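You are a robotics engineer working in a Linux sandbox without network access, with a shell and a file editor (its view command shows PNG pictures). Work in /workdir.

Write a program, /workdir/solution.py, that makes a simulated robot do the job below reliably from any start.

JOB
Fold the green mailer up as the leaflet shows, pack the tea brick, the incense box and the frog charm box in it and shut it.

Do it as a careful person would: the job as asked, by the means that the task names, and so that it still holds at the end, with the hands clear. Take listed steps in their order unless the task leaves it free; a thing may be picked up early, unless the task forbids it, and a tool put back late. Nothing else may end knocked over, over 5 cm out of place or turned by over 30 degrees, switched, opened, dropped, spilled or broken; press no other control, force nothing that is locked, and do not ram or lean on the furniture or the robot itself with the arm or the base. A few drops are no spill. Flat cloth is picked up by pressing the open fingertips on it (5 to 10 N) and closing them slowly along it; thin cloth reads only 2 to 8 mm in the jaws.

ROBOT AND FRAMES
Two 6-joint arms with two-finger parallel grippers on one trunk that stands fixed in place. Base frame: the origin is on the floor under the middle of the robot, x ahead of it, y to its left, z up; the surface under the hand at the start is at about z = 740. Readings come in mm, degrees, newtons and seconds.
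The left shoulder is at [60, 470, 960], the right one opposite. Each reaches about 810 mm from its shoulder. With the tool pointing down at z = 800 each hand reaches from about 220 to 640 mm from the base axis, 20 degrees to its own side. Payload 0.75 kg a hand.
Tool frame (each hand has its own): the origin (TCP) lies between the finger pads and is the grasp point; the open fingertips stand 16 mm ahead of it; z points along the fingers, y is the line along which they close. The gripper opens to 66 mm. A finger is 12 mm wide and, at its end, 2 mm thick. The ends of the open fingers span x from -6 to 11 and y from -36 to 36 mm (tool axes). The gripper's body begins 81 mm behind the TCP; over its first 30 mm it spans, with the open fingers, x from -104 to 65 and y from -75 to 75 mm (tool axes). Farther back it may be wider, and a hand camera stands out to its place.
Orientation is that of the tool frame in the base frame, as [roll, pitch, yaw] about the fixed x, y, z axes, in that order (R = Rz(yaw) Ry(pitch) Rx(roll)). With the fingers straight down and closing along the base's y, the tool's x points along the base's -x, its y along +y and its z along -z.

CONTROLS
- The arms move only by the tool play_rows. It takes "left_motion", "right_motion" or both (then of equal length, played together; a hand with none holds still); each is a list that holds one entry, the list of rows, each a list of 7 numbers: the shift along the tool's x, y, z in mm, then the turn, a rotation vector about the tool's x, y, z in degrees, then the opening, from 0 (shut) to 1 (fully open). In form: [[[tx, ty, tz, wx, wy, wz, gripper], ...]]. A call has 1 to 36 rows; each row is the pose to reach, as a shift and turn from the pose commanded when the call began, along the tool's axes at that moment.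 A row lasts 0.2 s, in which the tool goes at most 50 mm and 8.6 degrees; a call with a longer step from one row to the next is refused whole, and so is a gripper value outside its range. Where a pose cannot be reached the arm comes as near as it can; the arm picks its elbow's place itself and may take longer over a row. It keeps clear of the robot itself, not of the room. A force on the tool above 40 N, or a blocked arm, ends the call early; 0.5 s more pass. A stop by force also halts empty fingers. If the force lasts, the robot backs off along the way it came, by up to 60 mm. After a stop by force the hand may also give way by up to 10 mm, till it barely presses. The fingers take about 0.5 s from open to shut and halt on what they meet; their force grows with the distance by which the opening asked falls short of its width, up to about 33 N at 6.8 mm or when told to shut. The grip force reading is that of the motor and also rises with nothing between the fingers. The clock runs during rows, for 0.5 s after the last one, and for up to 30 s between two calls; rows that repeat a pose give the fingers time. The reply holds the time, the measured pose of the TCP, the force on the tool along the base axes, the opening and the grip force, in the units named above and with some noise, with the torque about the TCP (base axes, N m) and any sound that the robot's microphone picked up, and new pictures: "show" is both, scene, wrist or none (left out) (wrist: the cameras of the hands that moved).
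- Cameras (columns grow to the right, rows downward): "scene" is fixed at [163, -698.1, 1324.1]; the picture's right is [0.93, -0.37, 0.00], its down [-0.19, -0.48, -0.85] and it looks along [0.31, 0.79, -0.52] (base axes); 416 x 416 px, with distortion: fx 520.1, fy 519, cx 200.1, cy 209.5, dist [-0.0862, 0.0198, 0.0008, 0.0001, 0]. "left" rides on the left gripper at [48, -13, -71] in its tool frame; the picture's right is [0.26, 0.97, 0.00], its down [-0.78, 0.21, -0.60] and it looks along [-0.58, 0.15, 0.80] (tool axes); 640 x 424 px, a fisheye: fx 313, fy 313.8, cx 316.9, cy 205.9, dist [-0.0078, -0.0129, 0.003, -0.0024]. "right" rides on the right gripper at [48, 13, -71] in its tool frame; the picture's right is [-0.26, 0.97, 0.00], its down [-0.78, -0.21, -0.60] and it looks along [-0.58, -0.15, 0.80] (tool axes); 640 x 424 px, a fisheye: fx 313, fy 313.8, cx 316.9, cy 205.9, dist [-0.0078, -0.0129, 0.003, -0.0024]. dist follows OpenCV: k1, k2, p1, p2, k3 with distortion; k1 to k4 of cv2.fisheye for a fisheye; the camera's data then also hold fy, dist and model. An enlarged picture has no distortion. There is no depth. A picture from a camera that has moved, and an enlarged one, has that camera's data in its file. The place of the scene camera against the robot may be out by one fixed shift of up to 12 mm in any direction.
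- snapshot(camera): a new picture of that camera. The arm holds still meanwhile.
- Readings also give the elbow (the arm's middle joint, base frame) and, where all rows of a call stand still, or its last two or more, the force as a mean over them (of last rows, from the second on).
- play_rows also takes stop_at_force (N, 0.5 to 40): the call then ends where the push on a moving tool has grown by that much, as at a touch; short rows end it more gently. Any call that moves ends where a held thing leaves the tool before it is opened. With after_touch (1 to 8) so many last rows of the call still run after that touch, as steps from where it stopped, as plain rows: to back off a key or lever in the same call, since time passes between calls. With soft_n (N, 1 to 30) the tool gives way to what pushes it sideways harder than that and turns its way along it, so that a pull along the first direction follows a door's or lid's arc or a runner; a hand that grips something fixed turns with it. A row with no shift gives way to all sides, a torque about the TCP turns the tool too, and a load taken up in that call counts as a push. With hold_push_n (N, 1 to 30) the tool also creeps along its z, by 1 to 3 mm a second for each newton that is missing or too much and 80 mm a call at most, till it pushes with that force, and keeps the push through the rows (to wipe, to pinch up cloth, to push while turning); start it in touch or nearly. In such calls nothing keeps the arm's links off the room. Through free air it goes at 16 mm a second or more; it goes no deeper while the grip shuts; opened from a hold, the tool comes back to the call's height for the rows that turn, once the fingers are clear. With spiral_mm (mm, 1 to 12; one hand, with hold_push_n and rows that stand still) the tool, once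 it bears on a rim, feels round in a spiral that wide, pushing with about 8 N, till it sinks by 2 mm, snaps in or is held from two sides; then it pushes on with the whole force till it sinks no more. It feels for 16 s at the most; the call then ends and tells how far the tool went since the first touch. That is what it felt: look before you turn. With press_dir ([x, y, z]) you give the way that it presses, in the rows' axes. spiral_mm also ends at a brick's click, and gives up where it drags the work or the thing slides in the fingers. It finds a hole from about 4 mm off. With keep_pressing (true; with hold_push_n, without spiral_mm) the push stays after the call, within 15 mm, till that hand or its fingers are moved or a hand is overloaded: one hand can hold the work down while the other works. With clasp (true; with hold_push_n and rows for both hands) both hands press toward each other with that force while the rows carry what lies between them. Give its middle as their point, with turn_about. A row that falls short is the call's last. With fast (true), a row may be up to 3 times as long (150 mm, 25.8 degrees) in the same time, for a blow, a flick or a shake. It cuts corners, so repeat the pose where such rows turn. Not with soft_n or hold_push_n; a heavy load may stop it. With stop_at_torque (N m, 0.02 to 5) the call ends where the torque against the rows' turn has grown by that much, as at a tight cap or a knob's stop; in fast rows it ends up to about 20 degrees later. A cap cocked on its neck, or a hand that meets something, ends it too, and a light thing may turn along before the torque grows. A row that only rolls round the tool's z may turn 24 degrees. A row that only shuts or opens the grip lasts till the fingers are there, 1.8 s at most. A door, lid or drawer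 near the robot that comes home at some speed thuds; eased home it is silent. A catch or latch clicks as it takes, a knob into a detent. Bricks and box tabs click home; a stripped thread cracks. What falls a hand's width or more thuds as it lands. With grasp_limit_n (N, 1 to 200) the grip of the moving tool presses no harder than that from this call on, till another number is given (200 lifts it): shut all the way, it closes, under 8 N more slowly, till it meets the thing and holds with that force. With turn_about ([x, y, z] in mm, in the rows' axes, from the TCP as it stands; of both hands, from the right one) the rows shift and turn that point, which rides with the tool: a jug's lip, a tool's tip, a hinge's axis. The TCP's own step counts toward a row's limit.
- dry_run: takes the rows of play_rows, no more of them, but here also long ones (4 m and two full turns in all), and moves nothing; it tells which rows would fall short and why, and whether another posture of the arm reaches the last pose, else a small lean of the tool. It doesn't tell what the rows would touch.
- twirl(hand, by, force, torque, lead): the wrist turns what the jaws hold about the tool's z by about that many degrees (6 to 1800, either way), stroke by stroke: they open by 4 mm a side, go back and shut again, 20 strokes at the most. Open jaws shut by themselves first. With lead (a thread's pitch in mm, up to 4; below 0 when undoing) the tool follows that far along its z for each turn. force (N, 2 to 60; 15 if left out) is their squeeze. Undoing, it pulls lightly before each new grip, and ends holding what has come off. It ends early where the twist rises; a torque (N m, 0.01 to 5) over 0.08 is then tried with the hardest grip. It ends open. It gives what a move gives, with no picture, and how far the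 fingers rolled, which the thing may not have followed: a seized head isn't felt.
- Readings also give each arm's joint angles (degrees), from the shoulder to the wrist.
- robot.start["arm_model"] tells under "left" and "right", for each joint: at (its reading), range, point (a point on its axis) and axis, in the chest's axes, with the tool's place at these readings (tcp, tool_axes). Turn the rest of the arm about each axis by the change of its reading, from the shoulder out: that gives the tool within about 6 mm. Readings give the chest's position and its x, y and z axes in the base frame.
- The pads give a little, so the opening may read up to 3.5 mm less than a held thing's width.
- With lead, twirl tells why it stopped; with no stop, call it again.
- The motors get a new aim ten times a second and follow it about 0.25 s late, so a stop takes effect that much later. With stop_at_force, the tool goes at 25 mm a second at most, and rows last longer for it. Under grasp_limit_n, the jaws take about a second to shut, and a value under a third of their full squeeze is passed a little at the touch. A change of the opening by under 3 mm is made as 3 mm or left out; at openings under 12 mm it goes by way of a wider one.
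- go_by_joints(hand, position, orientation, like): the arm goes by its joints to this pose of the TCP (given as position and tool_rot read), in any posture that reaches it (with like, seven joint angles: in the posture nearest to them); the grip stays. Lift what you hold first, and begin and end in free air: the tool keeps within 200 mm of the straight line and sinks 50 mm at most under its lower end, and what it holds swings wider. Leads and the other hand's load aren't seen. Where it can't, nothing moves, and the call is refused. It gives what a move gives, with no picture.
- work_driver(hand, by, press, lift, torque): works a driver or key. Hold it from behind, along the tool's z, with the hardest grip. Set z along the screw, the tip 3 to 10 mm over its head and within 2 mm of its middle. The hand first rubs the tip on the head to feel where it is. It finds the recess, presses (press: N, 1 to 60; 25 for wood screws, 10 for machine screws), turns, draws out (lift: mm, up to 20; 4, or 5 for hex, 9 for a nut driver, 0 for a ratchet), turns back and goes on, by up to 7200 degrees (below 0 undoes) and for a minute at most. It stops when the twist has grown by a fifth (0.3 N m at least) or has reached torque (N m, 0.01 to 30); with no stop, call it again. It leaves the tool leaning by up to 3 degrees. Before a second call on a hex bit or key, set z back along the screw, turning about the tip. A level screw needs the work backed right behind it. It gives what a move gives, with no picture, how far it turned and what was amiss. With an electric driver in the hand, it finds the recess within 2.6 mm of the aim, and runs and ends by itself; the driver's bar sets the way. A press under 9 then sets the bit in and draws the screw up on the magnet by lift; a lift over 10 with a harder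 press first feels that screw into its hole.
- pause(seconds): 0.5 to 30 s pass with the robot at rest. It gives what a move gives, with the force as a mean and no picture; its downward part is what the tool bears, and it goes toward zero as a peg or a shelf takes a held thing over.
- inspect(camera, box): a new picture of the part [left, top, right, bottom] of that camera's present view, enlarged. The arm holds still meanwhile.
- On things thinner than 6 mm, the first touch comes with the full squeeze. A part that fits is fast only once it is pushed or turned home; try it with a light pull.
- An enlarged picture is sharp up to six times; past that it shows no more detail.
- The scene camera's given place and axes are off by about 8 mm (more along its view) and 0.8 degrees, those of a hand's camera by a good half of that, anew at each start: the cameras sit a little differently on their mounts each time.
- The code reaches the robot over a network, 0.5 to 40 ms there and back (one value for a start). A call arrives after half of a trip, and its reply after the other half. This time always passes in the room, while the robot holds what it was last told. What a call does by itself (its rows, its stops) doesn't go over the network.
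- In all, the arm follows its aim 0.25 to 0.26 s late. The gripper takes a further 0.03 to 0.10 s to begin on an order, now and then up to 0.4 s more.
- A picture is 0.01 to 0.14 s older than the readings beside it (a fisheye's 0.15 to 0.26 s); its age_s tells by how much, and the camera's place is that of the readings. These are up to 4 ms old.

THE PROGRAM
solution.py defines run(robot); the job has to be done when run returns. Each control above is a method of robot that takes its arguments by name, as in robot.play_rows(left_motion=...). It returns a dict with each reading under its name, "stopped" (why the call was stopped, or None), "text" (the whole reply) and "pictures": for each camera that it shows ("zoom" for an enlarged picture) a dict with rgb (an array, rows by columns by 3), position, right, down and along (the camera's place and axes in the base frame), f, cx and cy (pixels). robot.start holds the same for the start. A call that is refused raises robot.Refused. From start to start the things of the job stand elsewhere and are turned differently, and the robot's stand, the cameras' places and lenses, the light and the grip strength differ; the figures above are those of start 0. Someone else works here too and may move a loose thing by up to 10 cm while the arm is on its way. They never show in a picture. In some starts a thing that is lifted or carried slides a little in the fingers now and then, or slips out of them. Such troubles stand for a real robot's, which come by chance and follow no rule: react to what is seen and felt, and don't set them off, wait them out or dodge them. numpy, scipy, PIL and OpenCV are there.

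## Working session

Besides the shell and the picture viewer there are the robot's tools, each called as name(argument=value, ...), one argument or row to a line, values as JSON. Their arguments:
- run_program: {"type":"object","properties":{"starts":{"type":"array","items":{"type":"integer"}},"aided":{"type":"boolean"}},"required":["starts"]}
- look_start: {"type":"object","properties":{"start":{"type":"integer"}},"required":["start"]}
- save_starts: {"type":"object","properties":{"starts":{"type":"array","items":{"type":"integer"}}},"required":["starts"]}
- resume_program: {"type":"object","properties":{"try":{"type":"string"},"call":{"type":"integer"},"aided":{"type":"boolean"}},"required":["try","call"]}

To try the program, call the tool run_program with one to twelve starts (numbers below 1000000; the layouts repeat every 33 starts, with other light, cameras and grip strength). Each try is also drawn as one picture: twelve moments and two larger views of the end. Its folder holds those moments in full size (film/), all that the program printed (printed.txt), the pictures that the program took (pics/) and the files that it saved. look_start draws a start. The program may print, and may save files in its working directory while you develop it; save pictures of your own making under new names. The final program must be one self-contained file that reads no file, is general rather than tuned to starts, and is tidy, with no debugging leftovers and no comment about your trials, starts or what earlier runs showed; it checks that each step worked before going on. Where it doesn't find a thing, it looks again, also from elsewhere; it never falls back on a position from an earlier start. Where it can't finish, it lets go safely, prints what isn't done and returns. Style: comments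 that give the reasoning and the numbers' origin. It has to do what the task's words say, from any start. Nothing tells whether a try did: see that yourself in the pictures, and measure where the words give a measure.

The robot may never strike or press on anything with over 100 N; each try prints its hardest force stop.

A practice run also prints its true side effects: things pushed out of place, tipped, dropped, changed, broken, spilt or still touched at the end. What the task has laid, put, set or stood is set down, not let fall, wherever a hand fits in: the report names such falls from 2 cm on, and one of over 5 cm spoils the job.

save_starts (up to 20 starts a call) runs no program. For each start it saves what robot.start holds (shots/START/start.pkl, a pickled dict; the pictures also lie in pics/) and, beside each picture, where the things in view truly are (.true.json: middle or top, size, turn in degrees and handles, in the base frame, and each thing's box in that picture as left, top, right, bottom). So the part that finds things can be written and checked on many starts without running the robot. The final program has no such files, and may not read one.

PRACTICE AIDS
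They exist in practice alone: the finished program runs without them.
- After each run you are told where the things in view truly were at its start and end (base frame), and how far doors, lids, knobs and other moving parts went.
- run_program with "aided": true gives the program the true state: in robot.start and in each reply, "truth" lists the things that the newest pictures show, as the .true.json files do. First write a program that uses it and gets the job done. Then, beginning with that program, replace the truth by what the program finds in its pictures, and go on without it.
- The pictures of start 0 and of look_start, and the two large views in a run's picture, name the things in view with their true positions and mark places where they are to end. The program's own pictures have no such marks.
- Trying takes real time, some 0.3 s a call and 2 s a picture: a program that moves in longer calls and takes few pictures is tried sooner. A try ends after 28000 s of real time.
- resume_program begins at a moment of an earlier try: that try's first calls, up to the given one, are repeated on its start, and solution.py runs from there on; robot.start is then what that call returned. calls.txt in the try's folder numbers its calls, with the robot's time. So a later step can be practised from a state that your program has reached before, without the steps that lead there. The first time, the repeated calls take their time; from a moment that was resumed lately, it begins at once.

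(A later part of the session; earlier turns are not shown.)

```bash
cd /workdir; wc -l src/*.py; cat src/h_shut.py
```

```text
    73 src/a_math.py
   168 src/b_arm.py
   162 src/c_card.py
   370 src/d_see.py
    61 src/dry.py
   296 src/e_move.py
    41 src/f_job.py
   499 src/g_fold.py
   104 src/h_shut.py
   173 src/i_pack.py
   154 src/j_plan.py
    72 src/k_look.py
    16 src/s_run.py
     5 src/t1.py
     5 src/t2.py
     5 src/t3.py
     9 src/t4.py
    30 src/t5.py
    90 src/z_dev.py
  2333 total
    # -- The lid

    def fold_tuck(self, top):
        """Pinches the tuck flap from the side and rolls it over. A mere push would bend the lid's crease instead."""
        arm, first, rest = self.own, self.fold('tuck'), set_after(top)

        def stroke(look, slant):
            def at(angle, grip=0.):
                pose = Pose((TUCK + 33, 46, CARD / 2), rz(-slant) @ upright(look, 0, 90), grip)
                return self.riding('tuck', pose, {'tuck': angle})
            enter, leave = at(first, .5), at(rest, .5)
            return ([enter.moved(-55 * enter.axes[:, 2]), enter, at(first), at(first)], [at(a) for a in steps(first, top, 5)],
                    [*(at(a) for a in steps(top, rest, 8)), leave, leave, leave.moved(-55 * leave.axes[:, 2])])
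        strokes = {(look, 0, slant): stroke(look, slant) for look in (0, 180) for slant in (10, 20, 30)}
        enter, roll, leave = self.ranked(arm, strokes, ['tuck'])[0]
        tuck = [self.shaped({'tuck': a}).cloud([name for name in PANELS if name != 'tuck']) for a in (60, 90, top)]
        self.hold_front(np.vstack([self.sweep(arm, enter + roll + leave), *tuck]), 22, 18)
        self.approach(arm, enter + roll + leave)
        self.go(arm, *enter, speed=10)
        self.peek('pinched')
        self.go(arm, *roll)
        self.peek('rolled')
        self.go(arm, *leave, speed=10)
        self.expect({'tuck': rest})
        self.let_go(self.other)

    def hold_rim(self):
        """The other hand pins the box by the far side wall. Returns points on that hand."""
        arm, pose = self.other, self.on_rim(-1)
        if not arm.push.any() or norm(self.aim(arm).at - pose.at) > 8:
            self.hands_off()
            self.bear_down(arm, [pose.moved(vec(0, -35, 30)), pose.moved(12 * UP), pose], 22)
            self.check_hold()
        return hand_points(*arm.pose(arm.goal), arm.grip)

    def fold_wing(self, top):
        """One finger takes the wing round till it nearly lies on the lid, while the other backs the lid."""
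        arm, wing, holder = self.own, ('wing', 1), self.hold_rim()
        first = self.fold(wing) - 15

        def stroke(look, lean):
            poses = []
            for angle in [first, *steps(first, top, 6)]:
                point = self.spot(wing, vec(LID + 52, WING + np.interp(angle, (40, 120), (46, 36)), -.5), {wing: angle})
                behind = self.spot('lid', vec(LID + 52, 0, -np.interp(angle, (90, 130), (12, .5))))[0]
                axes = rz(np.interp(angle, (0, 80), (-25, 0))) @ upright(look, 0, lean)
                poses.append(finger_at(point, axes, X, np.clip((behind - point[0]) / 66, 0, 1)))
            leave = poses[:-int((top - 65) / 6):-2]
            return [poses[0].moved(-50 * poses[0].axes[:, 2]), *poses], leave + [leave[-1].moved(vec(0, 45, 30))]
        strokes = {(look, 0, lean): stroke(look, lean) for look in (90, -90) for lean in (50, 60, 70)}
        push, leave = self.ranked(arm, strokes, ['lid', wing], holder)[0]
        self.approach(arm, push + leave)
        self.go(arm, *push, speed=10)
        self.peek('wing')
        self.go(arm, *leave)
        self.expect({wing: set_after(top)})

    def shut(self):
        """One finger bends the tuck flap in while the other pushes the lid down."""
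        arm, holder = self.own, self.hold_rim()
        lid, first = self.fold('lid'), self.fold('tuck') - 15

        def stroke(look, aside, y):
            def wedge(lid, tuck):
                shape, lean = {'lid': lid, 'tuck': tuck}, np.interp(lid, (0, 50, 72), (0, -18, -25))
                point = self.spot('tuck', vec(TUCK + np.interp(lid, (50, 72), (34, 22)), y, -.5), shape)
                normal, on_lid = self.placed('lid', shape)[0][:, 2], self.spot('lid', vec(TUCK, y, -.5), shape)
                gap = (on_lid - point) @ normal / (ry(lean)[:, 0] @ normal) + np.interp(tuck, (60, 100), (15, 0))
                push = -UP * np.interp(tuck, (first + 15, first + 40), (0, 2.5))
                return finger_at(point, ry(lean) @ upright(look, 0, aside), X, np.clip(gap / 66, 0, 1), push)
            poses = [wedge(lid, tuck) for tuck in [first, *steps(first, 118, 6)]]
            poses += [wedge(angle, np.interp(angle, (50, 72), (118, 106))) for angle in steps(lid, 72, 3)]
            last = poses[-1]
            on_lid = self.placed('lid', {'lid': 72})
            point = on_lid[0].T @ (last.at + last.axes[:, 1] * np.sign(last.axes[0, 1]) * 33 * last.grip - on_lid[1])
            press = [finger_at(self.spot('lid', point, {'lid': angle}), ry(np.interp(angle, (72, 78), (-25, 3))) @ upright(look, 0, aside),
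                               -X, np.interp(angle, (72, 75, 80), (last.grip, last.grip + .05, 1)), -5 * UP) for angle in steps(72, 90, 1.5)]
            return [poses[0].moved(-30 * poses[0].axes[:, 2]), *poses], press
        strokes = {(look, 0, aside, y): stroke(look, aside, y) for look in (90, -90) for aside in (15, 20, 25, 30) for y in (-25, -10)}
        carry, press = self.ranked(arm, strokes, ['lid', 'tuck', 'front'], holder)[0]
        self.approach(arm, carry + press)
        self.go(arm, *carry[:-8], speed=10)
        self.peek('carried')
        self.go(arm, *carry[-8:], speed=10)
        self.peek('entered')
        self.go(arm, *press, speed=8)
        self.peek('down')
        for force in (12, 20):
            self.go(arm, *[press[-1].moved(push=-force * UP)] * 2)
        self.peek('pressed')
        self.expect({'lid': 90, 'tuck': 90})
        self.let_go(self.other)
        self.hands_off()

    def press_lid(self):
        """Presses home a lid whose flaps have entered the box. Each press takes it some 7 mm further."""
        pose = Pose(self.spot('lid', vec(TUCK - 12, 0, 0)), upright(180, -self.LEAN))
        self.hands_off()
        self.bear_down(self.own, [pose.moved(height * UP) for height in (40, 12, 0)], 18)
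        for _ in range(4):
            self.press(self.own, 18)
        self.expect({'lid': 90})
        self.hands_off()
```

```bash
cd /workdir; cat src/j_plan.py src/s_run.py src/z_dev.py
```

```text
    # -- The steps in their order

    def recover(self):
        """After a step has gone wrong: whatever is carried is set down, and both hands back off."""
        for arm in self.arms.values():
            try:
                if arm.load and arm.gap > 20:
                    self.put_back(arm)
                arm.load = None
                if not np.allclose(arm.goal, self.WATCH, atol=3):
                    self.let_go(arm)
            except Trouble:
                self.anchor(arm)
        self.hands_off()

    def put_back(self, arm):
        """Lowers the item that the arm carries to the table, or to the mailer's floor if it is over that."""
        pose = self.aim(arm)
        if abs(pose.at[0]) < 100 and 45 < abs(pose.at[1]) < 150:
            pose = pose.moved(Y * (170 * np.sign(pose.at[1]) - pose.at[1]))
        self.go(arm, pose, pose.moved((CARD + 5 - pose.at[2]) * UP), speed=6)
        self.release(arm, 5)

    def achieve(self, what, *stages, tries=3, look=None):
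        """Works through the stages (action, test), looking after each action which is the last whose test holds.
        An action is told how often it has been tried."""
        tried = [0] * len(stages)
        while True:
            (look or self.locate)()
            stage = max((k + 1 for k, (_, test) in enumerate(stages) if test()), default=0)
            self.report_stage(what, stage, tried)
            if stage == len(stages):
                return
            if tried[stage] == tries:
                raise Trouble(what)
            try:
                if not look:
                    self.keep_in_place(1 if tried[stage] else 2.2)
                stages[stage][0](tried[stage])
            except Trouble as trouble:
                self.report_trouble(trouble)
                self.recover()
                if look:
                    self.locate()
                    self.find_items()
            tried[stage] += 1

    def bent_by(self, angle, *creases):
        return lambda: self.fold(*creases) >= angle

    def place_blank(self, x, y, yaw):
        side, self.station = self.side, None
        try:
            self.achieve('sliding the mailer into place',
                         (lambda _: self.slide(x, y, yaw), lambda: self.astray(x, y, yaw) < 1), tries=5)
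        except Trouble:
            if self.astray(x, y, yaw) > 4:
                raise
        finally:
            self.station = x, y, yaw
            self.face(side)

    def astray(self, x, y, yaw):
        return max(norm(self.mailer.origin - (x, y, TABLE)) / 8, abs(wrap(self.mailer.yaw - yaw)) / 3)

    def keep_in_place(self, limit):
        """The strokes leave the arms little to spare, so a mailer that has strayed is brought back."""
        if self.station and self.astray(*self.station) > limit:
            self.place_blank(*self.station)

    def make_room(self):
        """The blank is laid aslant, so that both its ends are in reach, and what lies in the way is set aside. If there
        is no place for that yet, there is one once the blank has moved."""
        def bother(slant):
            needed = self.needed_room(slant)
            return abs(wrap(slant[2] - self.mailer.yaw)) / 25 + sum(
                1 if self.free_places(item, needed) else 4 for item in self.items if self.is_in_the_way(item, needed))
        slant = min(SLANT_PLACES, key=bother)
        for _ in range(2):
            needed = self.needed_room(slant)
            for item in self.items:
                self.achieve(f'setting the {item.name} aside', (lambda _: self.set_aside(item, needed), lambda: not (
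                    self.is_in_the_way(item, needed) and self.free_places(item, needed))), look=lambda: None)
            if self.astray(*slant) < 1:
                break
            self.place_blank(*slant)
            self.find_items()
        self.station = slant

    def raise_walls(self):
        """A crease keeps only half of its bend, so each wall is bent nearly flat onto the base."""
        near = -1 if self.mailer.yaw > 0 else 1
        self.face(near)
        self.achieve('lifting the front wall', (lambda n: self.scoop(FRONT_FLAP, 50, [(22, 35)], 12 + 1.5 * n),
                                                self.bent_by(12, 'front')), tries=6)
        self.mark('front1')
        self.face(-near)
        on_lid, on_side = [(160, -10), (150, -10), (140, -10), (140, -45), (126, -10)], [(0, -145), (0, -152)]
        self.achieve('raising the back wall',
                     (lambda n: self.scoop(TUCK_FLAP, 50, on_lid, 10 + 3 * n), self.bent_by(12, 'tuck')),
                     (lambda _: self.lift_by(TUCK_FLAP, 'back', 0, 120, [on_lid, on_side], -12), self.bent_by(40, 'back')),
                     (lambda _: self.raise_back(), self.bent_by(74, 'back')), tries=4)
        self.mark('back')
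        self.place_blank(*SQUARE_PLACE)
        self.mark('square')
        self.achieve('raising the front wall', (lambda _: self.raise_front(), self.bent_by(74, 'front')))

    def fold_ears(self):
        for side, wall in itertools.product((1, -1), ('back', 'front')):
            self.face(side)
            self.achieve('folding the ears in', (lambda _: self.fold_ear(wall, 170), self.bent_by(78, (wall + ' ear', 1))))
        self.mark('ears')

    def make_sides(self):
        self.achieve('standing the back wall up', (lambda n: self.stand_back_wall((-1, 1)[n % 2]), self.bent_by(81, 'back')))
        for side in (1, -1):
            self.face(side)
            self.achieve('raising the side walls and rolling them in',
                         (lambda n: self.scoop(INNER_FLAP, 66, [(12, 10), (6, 0), (6, -20), (0, -20)], 10 + 2 * n),
                          self.bent_by(15, *SIDE_CREASES[1:])),
                         (lambda _: self.lift_by(Flap(SIDE_CREASES[1:], ('inner', 1), (-10, INNER_END)), ('side', 1), 7, 70,
                                                 [BASE_POINTS] * 2, 0), self.bent_by(18, ('side', 1))),
                         (lambda n: self.roll_side(n == 3), lambda: ('side', self.side) not in self.creases), tries=4)
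            self.mark(f'side{side}')
        self.hands_off()

    def is_inside(self, item):
        return np.abs(self.local(item)[0][:2] / (WALL, EAR)).max() < 1

    def pack(self):
        """The two long boxes go side by side on the floor, a fingertip apart, and the small one on the tea brick. That
        leaves 30 mm at each end for the lid's wings, which come down aslant."""
        self.locate()
        self.keep_in_place(2.2)
        self.find_items()
        tea, side = self.items[0], np.sign(self.items[0].at[1])
        for item, y, height in zip(self.items, (23, -28, 16), (0, 0, tea.size[2])):
            self.achieve(f'packing the {item.name}', (lambda _: self.put_in(item, y * side, height), lambda: self.is_inside(item)),
                         look=lambda: None)
            self.packed.append(item)
        self.things.clear()

    def close_lid(self):
        self.face(1)
        self.achieve('folding the tuck flap', (lambda n: self.fold_tuck(112 + 8 * n), self.bent_by(45, 'tuck')))
        self.mark('tuck')
        last = 1 if self.mailer.yaw > 0 else -1  # the hand that the mailer is turned to suit goes on to shut it
        for side in (-last, last):
            self.face(side)
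            self.achieve('folding the wings', (lambda n: self.fold_wing(171 + n), self.bent_by(86, ('wing', 1))))
        self.mark('wings')
        self.achieve('shutting the lid', (lambda _: self.shut(), self.bent_by(64, 'lid')),
                     (lambda _: self.press_lid(), self.bent_by(88, 'lid')))

def run(robot):
    job = Job(robot)
    to_do = [('finding the mailer', job.survey), ('finding the three boxes', job.find_items), ('making room', job.make_room),
             ('raising the front and back walls', job.raise_walls), ('folding the ears in', job.fold_ears),
             ('making the side walls', job.make_sides), ('packing the three boxes', job.pack), ('shutting the mailer', job.close_lid)]
    try:
        while to_do:
            to_do[0][1]()
            del to_do[0]
        print('The mailer is folded, packed and shut.')
    except Exception as error:  # whatever it was, the hands have to let go
        print(f'Gave up: {error}. Not done: {", ".join(what for what, _ in to_do)}.')
        try:
            job.recover()
        except Exception as error:
            print(f'The hands are not clear: {error}.')


import pickle, time, traceback
from PIL import Image
np.set_printoptions(precision=1, suppress=True, linewidth=200)
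TRUE={'front wall':'front','back wall':'back','lid':'lid','tuck flap':'tuck'}
for _w,_s in(('left',1),('right',-1)):
    for _a,_b in(('front ear','front ear'),('back ear','back ear'),('lid wing','wing'),('outer wall','side'),('wall top','top'),('inner wall','inner')): TRUE[f'{_w} {_a}']=(_b,_s)
ZOOM=()
def short(k): return k if isinstance(k,str) else ''.join(w[0] for w in k[0].split()).upper()+'-+'[k[1]>0]
def fm(v,k=0): return ' '.join(f'%.{k}f'%x for x in v)
class Dev(Job):
    def __init__(s,robot):
        super().__init__(robot); s.log=[]; s.T={}; s.n=0; s.k=0; s.off=np.zeros(3); s.t=0
        if 'STATE' in globals():
            st=min(map(pickle.loads,STATE),key=lambda st:sum(norm(a.q-st['arms'][k]['q'])+norm(a.shoulder-st['arms'][k]['shoulder'])+100*abs(st['rest'].get('t',0)-robot.start['time']) for k,a in s.arms.items()))
            for k,a in s.arms.items(): a.__dict__.update(st['arms'][k])
            s.__dict__.update(st['rest']); s.mailer=Mailer(*st['mailer']); s.face(s.side); s.stirred=True
            for i,v in zip(s.items,st.get('items',[])): i.at,i.yaw=v
            s.packed=[i for i in s.items if i.name in st.get('packed',[])]
        s.note(robot.start,'start')
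    def say(s,*w):
        with open('trace.txt','a') as f: print(s.n,*[round(x,1) if isinstance(x,float) else x for x in w],file=f)
    def mark(s,name):
        m=s.mailer
        st={'arms':{k:a.__dict__ for k,a in s.arms.items()},'mailer':(m.x,m.y,m.yaw,m.folds),'rest':{k:v for k,v in s.__dict__.items() if k not in('robot','arms','own','other','mailer','log','items','earlier','packed')},'packed':[i.name for i in s.packed],'items':[(i.at,i.yaw) for i in s.items]}
        pickle.dump(st,open(f'state_{name}.pkl','wb')); open('marks.txt','a').write(f'{name} {s.n}\n'); s.say('== mark',name,'t',s.t)
    def note(s,r,control):
        for t in r.get('truth') or []: s.T[t['name'].replace('green mailer ','')]=dict(t,n=s.n)
        m=s.mailer; s.t=r.get('time',s.t)
        s.log.append(dict(r,control=control,n=s.n,side=s.side,off=s.off,mailer=m and (m.x,m.y,m.yaw,dict(m.folds)),items=[(i.at,i.yaw) for i in s.items],arm={k:dict(q=a.q,goal=a.goal,gap=a.gap,errors=a.errors,grip=a.grip,sent=a.sent,push=a.push) for k,a in s.arms.items()}))
    def call(s,control,**kw):
        try: r=super().call(control,**kw)
        except s.robot.Refused as e: s.n+=1; s.say('! refused',control,str(e)[:200]); raise
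        s.n+=1; s.note(r,control)
        odd=[l for l in r['text'].split('\n') if not l.startswith(('left_','right_','chest','time')) and 'joints allow' not in l and 'stops so far' not in l and l.strip()]
        if odd and control=='play_rows': s.say('!',str(odd)[:250])
        return r
    def true_place(s):
        t=s.T['green mailer']; A=[(0,0)]; B=[t['centre'][:2]]
        for n,xy in(('front wall',(-50.5,0)),('back wall',(50.5,0)),('left outer wall',(0,88.3)),('right outer wall',(0,-88.3))):
            if n in s.T and s.T[n]['n']==t['n']: A.append(xy); B.append(s.T[n]['pivot'][:2])
        A=np.array(A,float);B=np.array(B,float)
        return least_squares(lambda x:np.r_[(A@rz(x[2])[:2,:2].T+x[:2]-B).ravel(),wrap(x[2]-t['yaw']-90)],[*B[0],wrap(t['yaw']+90)]).x
    def true_folds(s,age=99999): return {k:s.T[n]['now'] for n,k in TRUE.items() if n in s.T and s.T[n]['n']>=s.n-age}
    def tie(s):
        if not s.T: return
        p=s.true_place(); m=s.mailer; d=m.yaw-p[2]; s.off=np.r_[vec(m.x,m.y)-rz(d)[:2,:2]@p[:2],d]; s.say('tie',p,s.off)
    def truth(s):
        p=s.true_place(); xy=rz(s.off[2])[:2,:2]@p[:2]+s.off[:2]; return Mailer(*xy,p[2]+s.off[2],{**s.mailer.folds,**s.true_folds(2)})
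    def report_look(s,guesses,misfit,n,extra):
        m=s.mailer; s.log[-1]['look']=dict(watch={k:(a.watch_error,a.other_green) for k,a in s.arms.items()},n=n,extra=extra,guesses=[(g.x,g.y,g.yaw,g.folds) for g in guesses],est=(m.x,m.y,m.yaw,m.folds),creases=list(s.creases),misfit=misfit)
        g=guesses[0]; new=[f'{short(k)}={m.folds[k]:.0f}' for k in CREASES if any(abs(x.folds[k]-m.folds[k])>4 for x in guesses)]
        if not s.T: return s.say('look',n,extra,'mis',misfit,'m',fm((m.x,m.y,m.yaw),1),*new)
        t=s.truth(); s.log[-1]['look']['true']=(t.x,t.y,t.yaw,t.folds); d=vec(m.x-t.x,m.y-t.y,m.yaw-t.yaw)
        bad=[f'{short(k)}={t.folds[k]:.0f}{m.folds[k]-t.folds[k]:+.0f}' for k in s.creases if abs(m.folds[k]-t.folds[k])>(18 if k[0] in('top','inner') or t.folds[k]<0 else 7)]
        s.say('LOOK' if bad or misfit>80 or np.abs(d).max()>3.5 else 'look',n,extra,'mis',misfit,'d',fm(d,1),*new,*(['WRONG']+bad if bad else []))
    def report_item(s,item,worth,at,yaw,least):
        t=s.T.get(item.name); w=['item',item.name[:3],'w %.2f'%worth,'ok' if worth>least else 'no',fm(at[:2]),'%.0f'%yaw]
        if t: w+=['d',fm(at[:2]-rz(s.off[2])[:2,:2]@t['centre'][:2]-s.off[:2],1),'%.0f'%wrap(yaw-t['yaw']-s.off[2])]
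        if worth>least or least<.5 or item.at is not None and norm(at-item.at)<130: s.say(*w)
    def peek(s,tag=''):
        if not s.T: return
        if tag in ZOOM: s.zoom(s.own,None)
        t=s.T['green mailer']; F=s.frame.T; a=s.own; o=s.other; p=s.true_place()
        s.say('  ',tag,'at',fm(s.where(a).at),'miss',fm(s.where(a).at-s.aim(a).at,1),'F',fm(F@a.force),'gap',a.gap,'| oF',fm(F@o.force),'| m',fm((*p,t['tilt']),1),s.changes())
    def zoom(s,a,point,half=60):
        tcp,R=a.pose(a.q); p=s.mailer.origin+s.frame@(s.where(a).at if point is None else point)
        cam=dict(position=tcp+R@vec(48,-13*a.sign,-71),right=R@vec(.26*a.sign,.97,0),down=R@vec(-.78,.21*a.sign,-.6),along=R@vec(-.58,.15*a.sign,.8),f=313,cx=317,cy=206,model='fisheye',dist=[0,0,0,0])
        u,v=np.clip(project(cam,p)[0],(half,half),(640-half,424-half)); s.call('inspect',camera=a.name,box=[int(u-half),int(v-half),int(u+half),int(v+half)])
    def peek_arm(s,a,tag):
        if not s.T: return
        p=s.true_place()
        its=[f"{i.name[:3]} {fm(rz(-p[2])@(vec(*t['centre'])-vec(*p[:2],TABLE)))} {wrap(2*(t['yaw']-p[2]))/2:.0f}/{t['tilt']}" for i in s.items for t in[s.T[i.name]] if t['n']==s.n]
        s.say('  ',tag,'at',fm(s.where(a).at),'miss',fm(s.where(a).at-s.aim(a).at,1),'F',fm(s.frame.T@a.force),'gap',a.gap,'| m',fm(p,1),*its)
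    def changes(s):
        seen=s.__dict__.setdefault('seen',{}); new={k:v for k,v in s.true_folds().items() if abs(v-seen.get(k,0))>1.5}; seen.update(new)
        return ' '.join(f'{short(k)}={v:.0f}' for k,v in new.items())
    def report(s,*w): s.say('    ',*w)
    def report_stage(s,what,stage,tried):
        m=s.mailer; s.say('#',what,s.side,'stage',stage,tried,'m',fm((m.x,m.y,m.yaw)),s.changes())
    def report_trouble(s,e): s.say('TROUBLE',repr(e)[:200],[f'{f.name}:{f.lineno}' for f in traceback.extract_tb(e.__traceback__)][1:7])
    def save(s):
        pickle.dump(s.log,open('log.pkl','wb'))
def run(robot):
    b=Dev(robot)
    try: trial(b); print('END',b.n,b.t)
    except Exception as e:
        b.report_trouble(e); print('FAIL',b.n,repr(e)[:200]); b.save(); b.recover()
    finally: b.save()
```

```bash
cd /workdir; awk '$1>=600' runs/110_start64/trace.txt | cut -c1-190 | head -120
```

```text
606 item fro w 0.91 ok 414 9 180 d 0.6 -0.2 -1
608    left at -51 -202 223 miss 0.0 2.0 -0.1 F -0 -0 -0 gap 66.1 | m 403.3 -3.7 0.3 tea 6 23 11 -0/0 inc 4 -27 11 1/0 fro 4 16 28 -0/0
608 # packing the frog charm box 1 stage 1 [1] m 411 -7 0 
608 == mark pack t 1787.7
610 look 2 0 mis 0 d 1.2 -0.8 -0.5
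610 # folding the tuck flap 1 stage 0 [0] m 411 -7 0 
610      choose (180, 0, 30) 29.8
610      choose (-90, 0, -46) 5.1
613    front held at -43 214 233 miss -0.2 -0.7 3.0 F 0 -0 -0 gap 65.5 | oF -1 1 20 | m 406.6 -6.2 -3.0 1.0 front=90 T-=93 I-=87
614 look 1 0 mis 0 d 0.8 -1.1 -0.4
616    pinched at 46 45 199 miss -1.4 -0.6 -0.1 F -3 1 -2 gap 1.7 | oF -1 1 21 | m 406.6 -6.2 -3.0 1.0 lid=-1 tuck=5
617    rolled at 19 46 157 miss -0.9 0.3 3.5 F -4 6 4 gap 2.0 | oF -2 1 20 | m 406.8 -6.2 -2.7 0.0 lid=4 tuck=108
625 look 2 0 mis 0 d 0.9 -0.8 -0.6 tuck=55
625 # folding the tuck flap 1 stage 1 [1] m 413 -11 -2 lid=1 tuck=56
625 == mark tuck t 1827.0
625 # folding the wings 1 stage 0 [0] m 413 -11 -2 
625 # sliding the mailer into place 1 stage 0 [0] m 413 -11 -2 
625      slide [-8. 83. 75.] [ 0.  -1.  -0.2]
628      slide [ -8. -83.  75.] [ 0.   1.  -0.2]
634    slid at -33 88 76 miss -3.8 -4.3 1.2 F 3 -4 13 gap 32.8 | oF 7 -2 12 | m 401.7 -5.3 -2.2 0.0 
643 look 2 0 mis 0 d 1.4 -1.0 -0.4
643 # sliding the mailer into place 1 stage 0 [1] m 411 -10 -0 W-=-1
643      slide [-8. 83. 75.] [ 0.  -1.  -0.2]
646      slide [ -8. -83.  75.] [ 0.   1.  -0.2]
652    slid at -27 90 75 miss -3.6 -2.7 -0.4 F 3 -1 14 gap 31.9 | oF 9 -2 11 | m 401.7 -6.7 -1.0 0.0 
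661 look 2 0 mis 0 d 1.0 -1.0 -0.3
661 # sliding the mailer into place 1 stage 0 [2] m 416 -14 4 
661      slide [-8. 83. 75.] [ 0.  -1.  -0.2]
664      slide [ -8. -83.  75.] [ 0.   1.  -0.2]
670    slid at -21 98 76 miss 0.0 -1.7 1.4 F 6 -7 13 gap 33.3 | oF 7 -2 12 | m 395.0 -1.3 0.7 0.0 
679 look 2 0 mis 0 d 0.8 -0.6 -0.5
679 # sliding the mailer into place 1 stage 1 [3] m 402 -5 1 
686      press [ 1.  2. 24.]
687 look 1 0 mis 0 d 1.1 -0.1 -0.7
687      choose (90, 0, 70) 25.5
690    wing at 46 42 118 miss -1.5 -0.3 -2.7 F -3 1 0 gap 10.4 | oF -0 1 25 | m 393.0 -2.4 2.0 3.0 lid=-2 W+=167 T-=95 I-=84
693 LOOK 1 0 mis 0 d 1.2 -3.8 -0.5 W+=99 WRONG W+=91+8
693 # folding the wings 1 stage 1 [1] m 400 -9 2 W+=91
693 # folding the wings -1 stage 0 [0] m 400 -9 2 
705      press [ 0.  1. 20.]
706 look 1 0 mis 0 d 1.8 -0.1 -0.8
706      choose (90, 0, 70) 25.1
709    wing at 48 43 119 miss -0.9 1.0 -1.3 F -1 -0 -2 gap 9.3 | oF 1 -0 20 | m 392.0 -2.6 2.0 0.0 W-=169
712 look 1 0 mis 0 d 1.6 -0.6 -0.8 W-=92
712 # folding the wings -1 stage 1 [1] m 400 -6 2 W-=93
712 == mark wings t 2092.6
712 # shutting the lid -1 stage 0 [0, 0] m 400 -6 2 
712      choose (90, 0, 20, -10) 23.2
715    carried at 11 -6 131 miss 24.9 4.1 24.4 F 13 -1 10 gap 39.7 | oF 1 2 21 | m 385.8 -5.1 -0.1 0.0 lid=10 tuck=136
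716    entered at 11 -6 131 miss 40.5 3.9 46.7 F 20 2 22 gap 37.4 | oF -0 2 24 | m 382.3 -6.1 -1.1 1.0 back=91 tuck=145
717    down at -10 -1 102 miss 40.2 9.2 29.6 F 14 7 18 gap 66.1 | oF -7 -1 25 | m 372.4 -7.1 -4.3 0.0 lid=8 tuck=92
719    pressed at -10 -1 100 miss 40.1 9.4 28.1 F 18 -2 24 gap 66.1 | oF -6 0 24 | m 371.9 -7.0 -4.4 0.0 
731 LOOK 2 0 mis 0 d 0.9 -0.3 -0.3 lid=-1 tuck=81 WRONG W+=73+22 W-=81+10
731 # shutting the lid -1 stage 0 [1, 0] m 336 -7 0 lid=-0 tuck=82 W+=73 W-=81
731 # sliding the mailer into place -1 stage 0 [0] m 336 -7 0 
731      slide [-8. 83. 75.] [ 0.  -1.  -0.2]
734      slide [ -8. -83.  75.] [ 0.   1.  -0.2]
740    slid at 51 91 76 miss -1.4 1.2 1.1 F -6 1 14 gap 31.9 | oF -3 -1 2 | m 344.7 12.0 -16.1 0.0 T-=94 I-=86
749 LOOK 2 0 mis 0 d 1.4 -0.1 -0.1 WRONG W+=77+18
749 # sliding the mailer into place 1 stage 0 [1] m 355 12 -16 back=89 W+=77
749      slide [-8. 83. 75.] [ 0.  -1.  -0.2]
752      slide [ -8. -83.  75.] [ 0.   1.  -0.2]
758    slid at 11 77 76 miss -0.7 -1.3 0.9 F -3 -1 10 gap 32.2 | oF -2 -1 -0 | m 351.3 14.0 -16.1 0.0 W+=82
767 LOOK 2 0 mis 0 d 1.7 -0.2 -0.0 WRONG W+=78+17
767 # sliding the mailer into place 1 stage 0 [2] m 367 44 -13 W+=78
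767      slide [-8. 83. 75.] [ 0.  -1.  -0.2]
770      slide [ -8. -83.  75.] [ 0.   1.  -0.2]
776    slid at 12 41 76 miss 0.1 -1.6 0.9 F -2 4 13 gap 32.5 | oF -4 -2 0 | m 377.3 5.3 -6.2 0.0 
785 LOOK 2 0 mis 0 d 0.9 -0.6 -0.3 WRONG W+=78+17
785 # sliding the mailer into place 1 stage 0 [3] m 386 8 -5 
785      slide [-8. 83. 75.] [ 0.  -1.  -0.2]
788      slide [ -8. -83.  75.] [ 0.   1.  -0.2]
794    slid at -4 75 76 miss -0.5 -0.3 0.9 F -2 3 10 gap 31.3 | oF -3 -2 1 | m 381.7 6.0 -4.2 0.0 
803 LOOK 2 0 mis 0 d 1.1 -0.6 -0.3 WRONG W+=78+17
803 # sliding the mailer into place 1 stage 0 [4] m 390 8 -4 
803      slide [-8. 83. 75.] [ 0.  -1.  -0.2]
806      slide [ -8. -83.  75.] [ 0.   1.  -0.2]
812    slid at -8 73 76 miss -0.3 -1.0 0.8 F 1 5 11 gap 31.6 | oF -2 -1 0 | m 385.0 4.7 -3.2 0.0 
821 LOOK 2 0 mis 0 d 1.1 -0.6 -0.3 WRONG W+=78+16
821 # sliding the mailer into place 1 stage 0 [5] m 392 10 -3 
827      press [ 2.  1. 19.]
828 LOOK 1 0 mis 0 d 1.3 -1.0 -0.4 WRONG W+=78+16
828      choose (-90, 0, 20, -10) 28.0
830    carried at 12 -6 128 miss 26.1 3.6 21.4 F 13 -2 11 gap 38.0 | oF 1 2 20 | m 381.7 12.0 -4.7 0.0 back=91 lid=12 tuck=137 W+=85
831 ! ['stopped in row 4 (right hand): the held thing left the tool; the commanded pose is now the measured one']
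834    entered at -7 -6 103 miss 22.3 4.3 18.3 F 10 3 12 gap 36.2 | oF -5 -1 3 | m 347.8 16.0 -23.3 1.0 tuck=155
835    down at -31 -4 86 miss 19.5 5.9 13.5 F 7 4 18 gap 63.8 | oF -4 -1 1 | m 333.8 22.8 -21.6 0.0 lid=-4 tuck=136 W-=71
837    pressed at -31 -4 86 miss 19.7 5.8 13.5 F 7 2 33 gap 63.5 | oF -3 -1 2 | m 333.8 22.8 -21.6 0.0 
849 LOOK 2 0 mis 0 d 0.6 -0.7 0.0 lid=1 tuck=72 W-=74 WRONG W+=72+22
849 # shutting the lid -1 stage 0 [2, 0] m 367 -56 -64 lid=1 tuck=72 W+=72 W-=73
849 # sliding the mailer into place -1 stage 0 [0] m 367 -56 -64 
849 TROUBLE Trouble('the mailer lies out of reach') ['<lambda>:1941', 'slide:1297']
849 # sliding the mailer into place 1 stage 0 [1] m 367 -56 -64 
849 TROUBLE Trouble('the mailer lies out of reach') ['<lambda>:1941', 'slide:1297']
849 # sliding the mailer into place 1 stage 0 [2] m 367 -56 -64 
849 TROUBLE Trouble('the mailer lies out of reach') ['<lambda>:1941', 'slide:1297']
849 # sliding the mailer into place 1 stage 0 [3] m 367 -56 -64 
849 TROUBLE Trouble('the mailer lies out of reach') ['<lambda>:1941', 'slide:1297']
849 # sliding the mailer into place 1 stage 0 [4] m 367 -56 -64 
849 TROUBLE Trouble('the mailer lies out of reach') ['<lambda>:1941', 'slide:1297']
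849 # sliding the mailer into place 1 stage 0 [5] m 367 -56 -64 
849 TROUBLE Trouble('sliding the mailer into place') ['keep_in_place:1955', 'place_blank:1940', 'achieve:1921']
849 # shutting the lid -1 stage 0 [3, 0] m 367 -56 -64 
849 TROUBLE Trouble('shutting the lid') ['trial:2223', 'close_lid:2038', 'achieve:1921']
```

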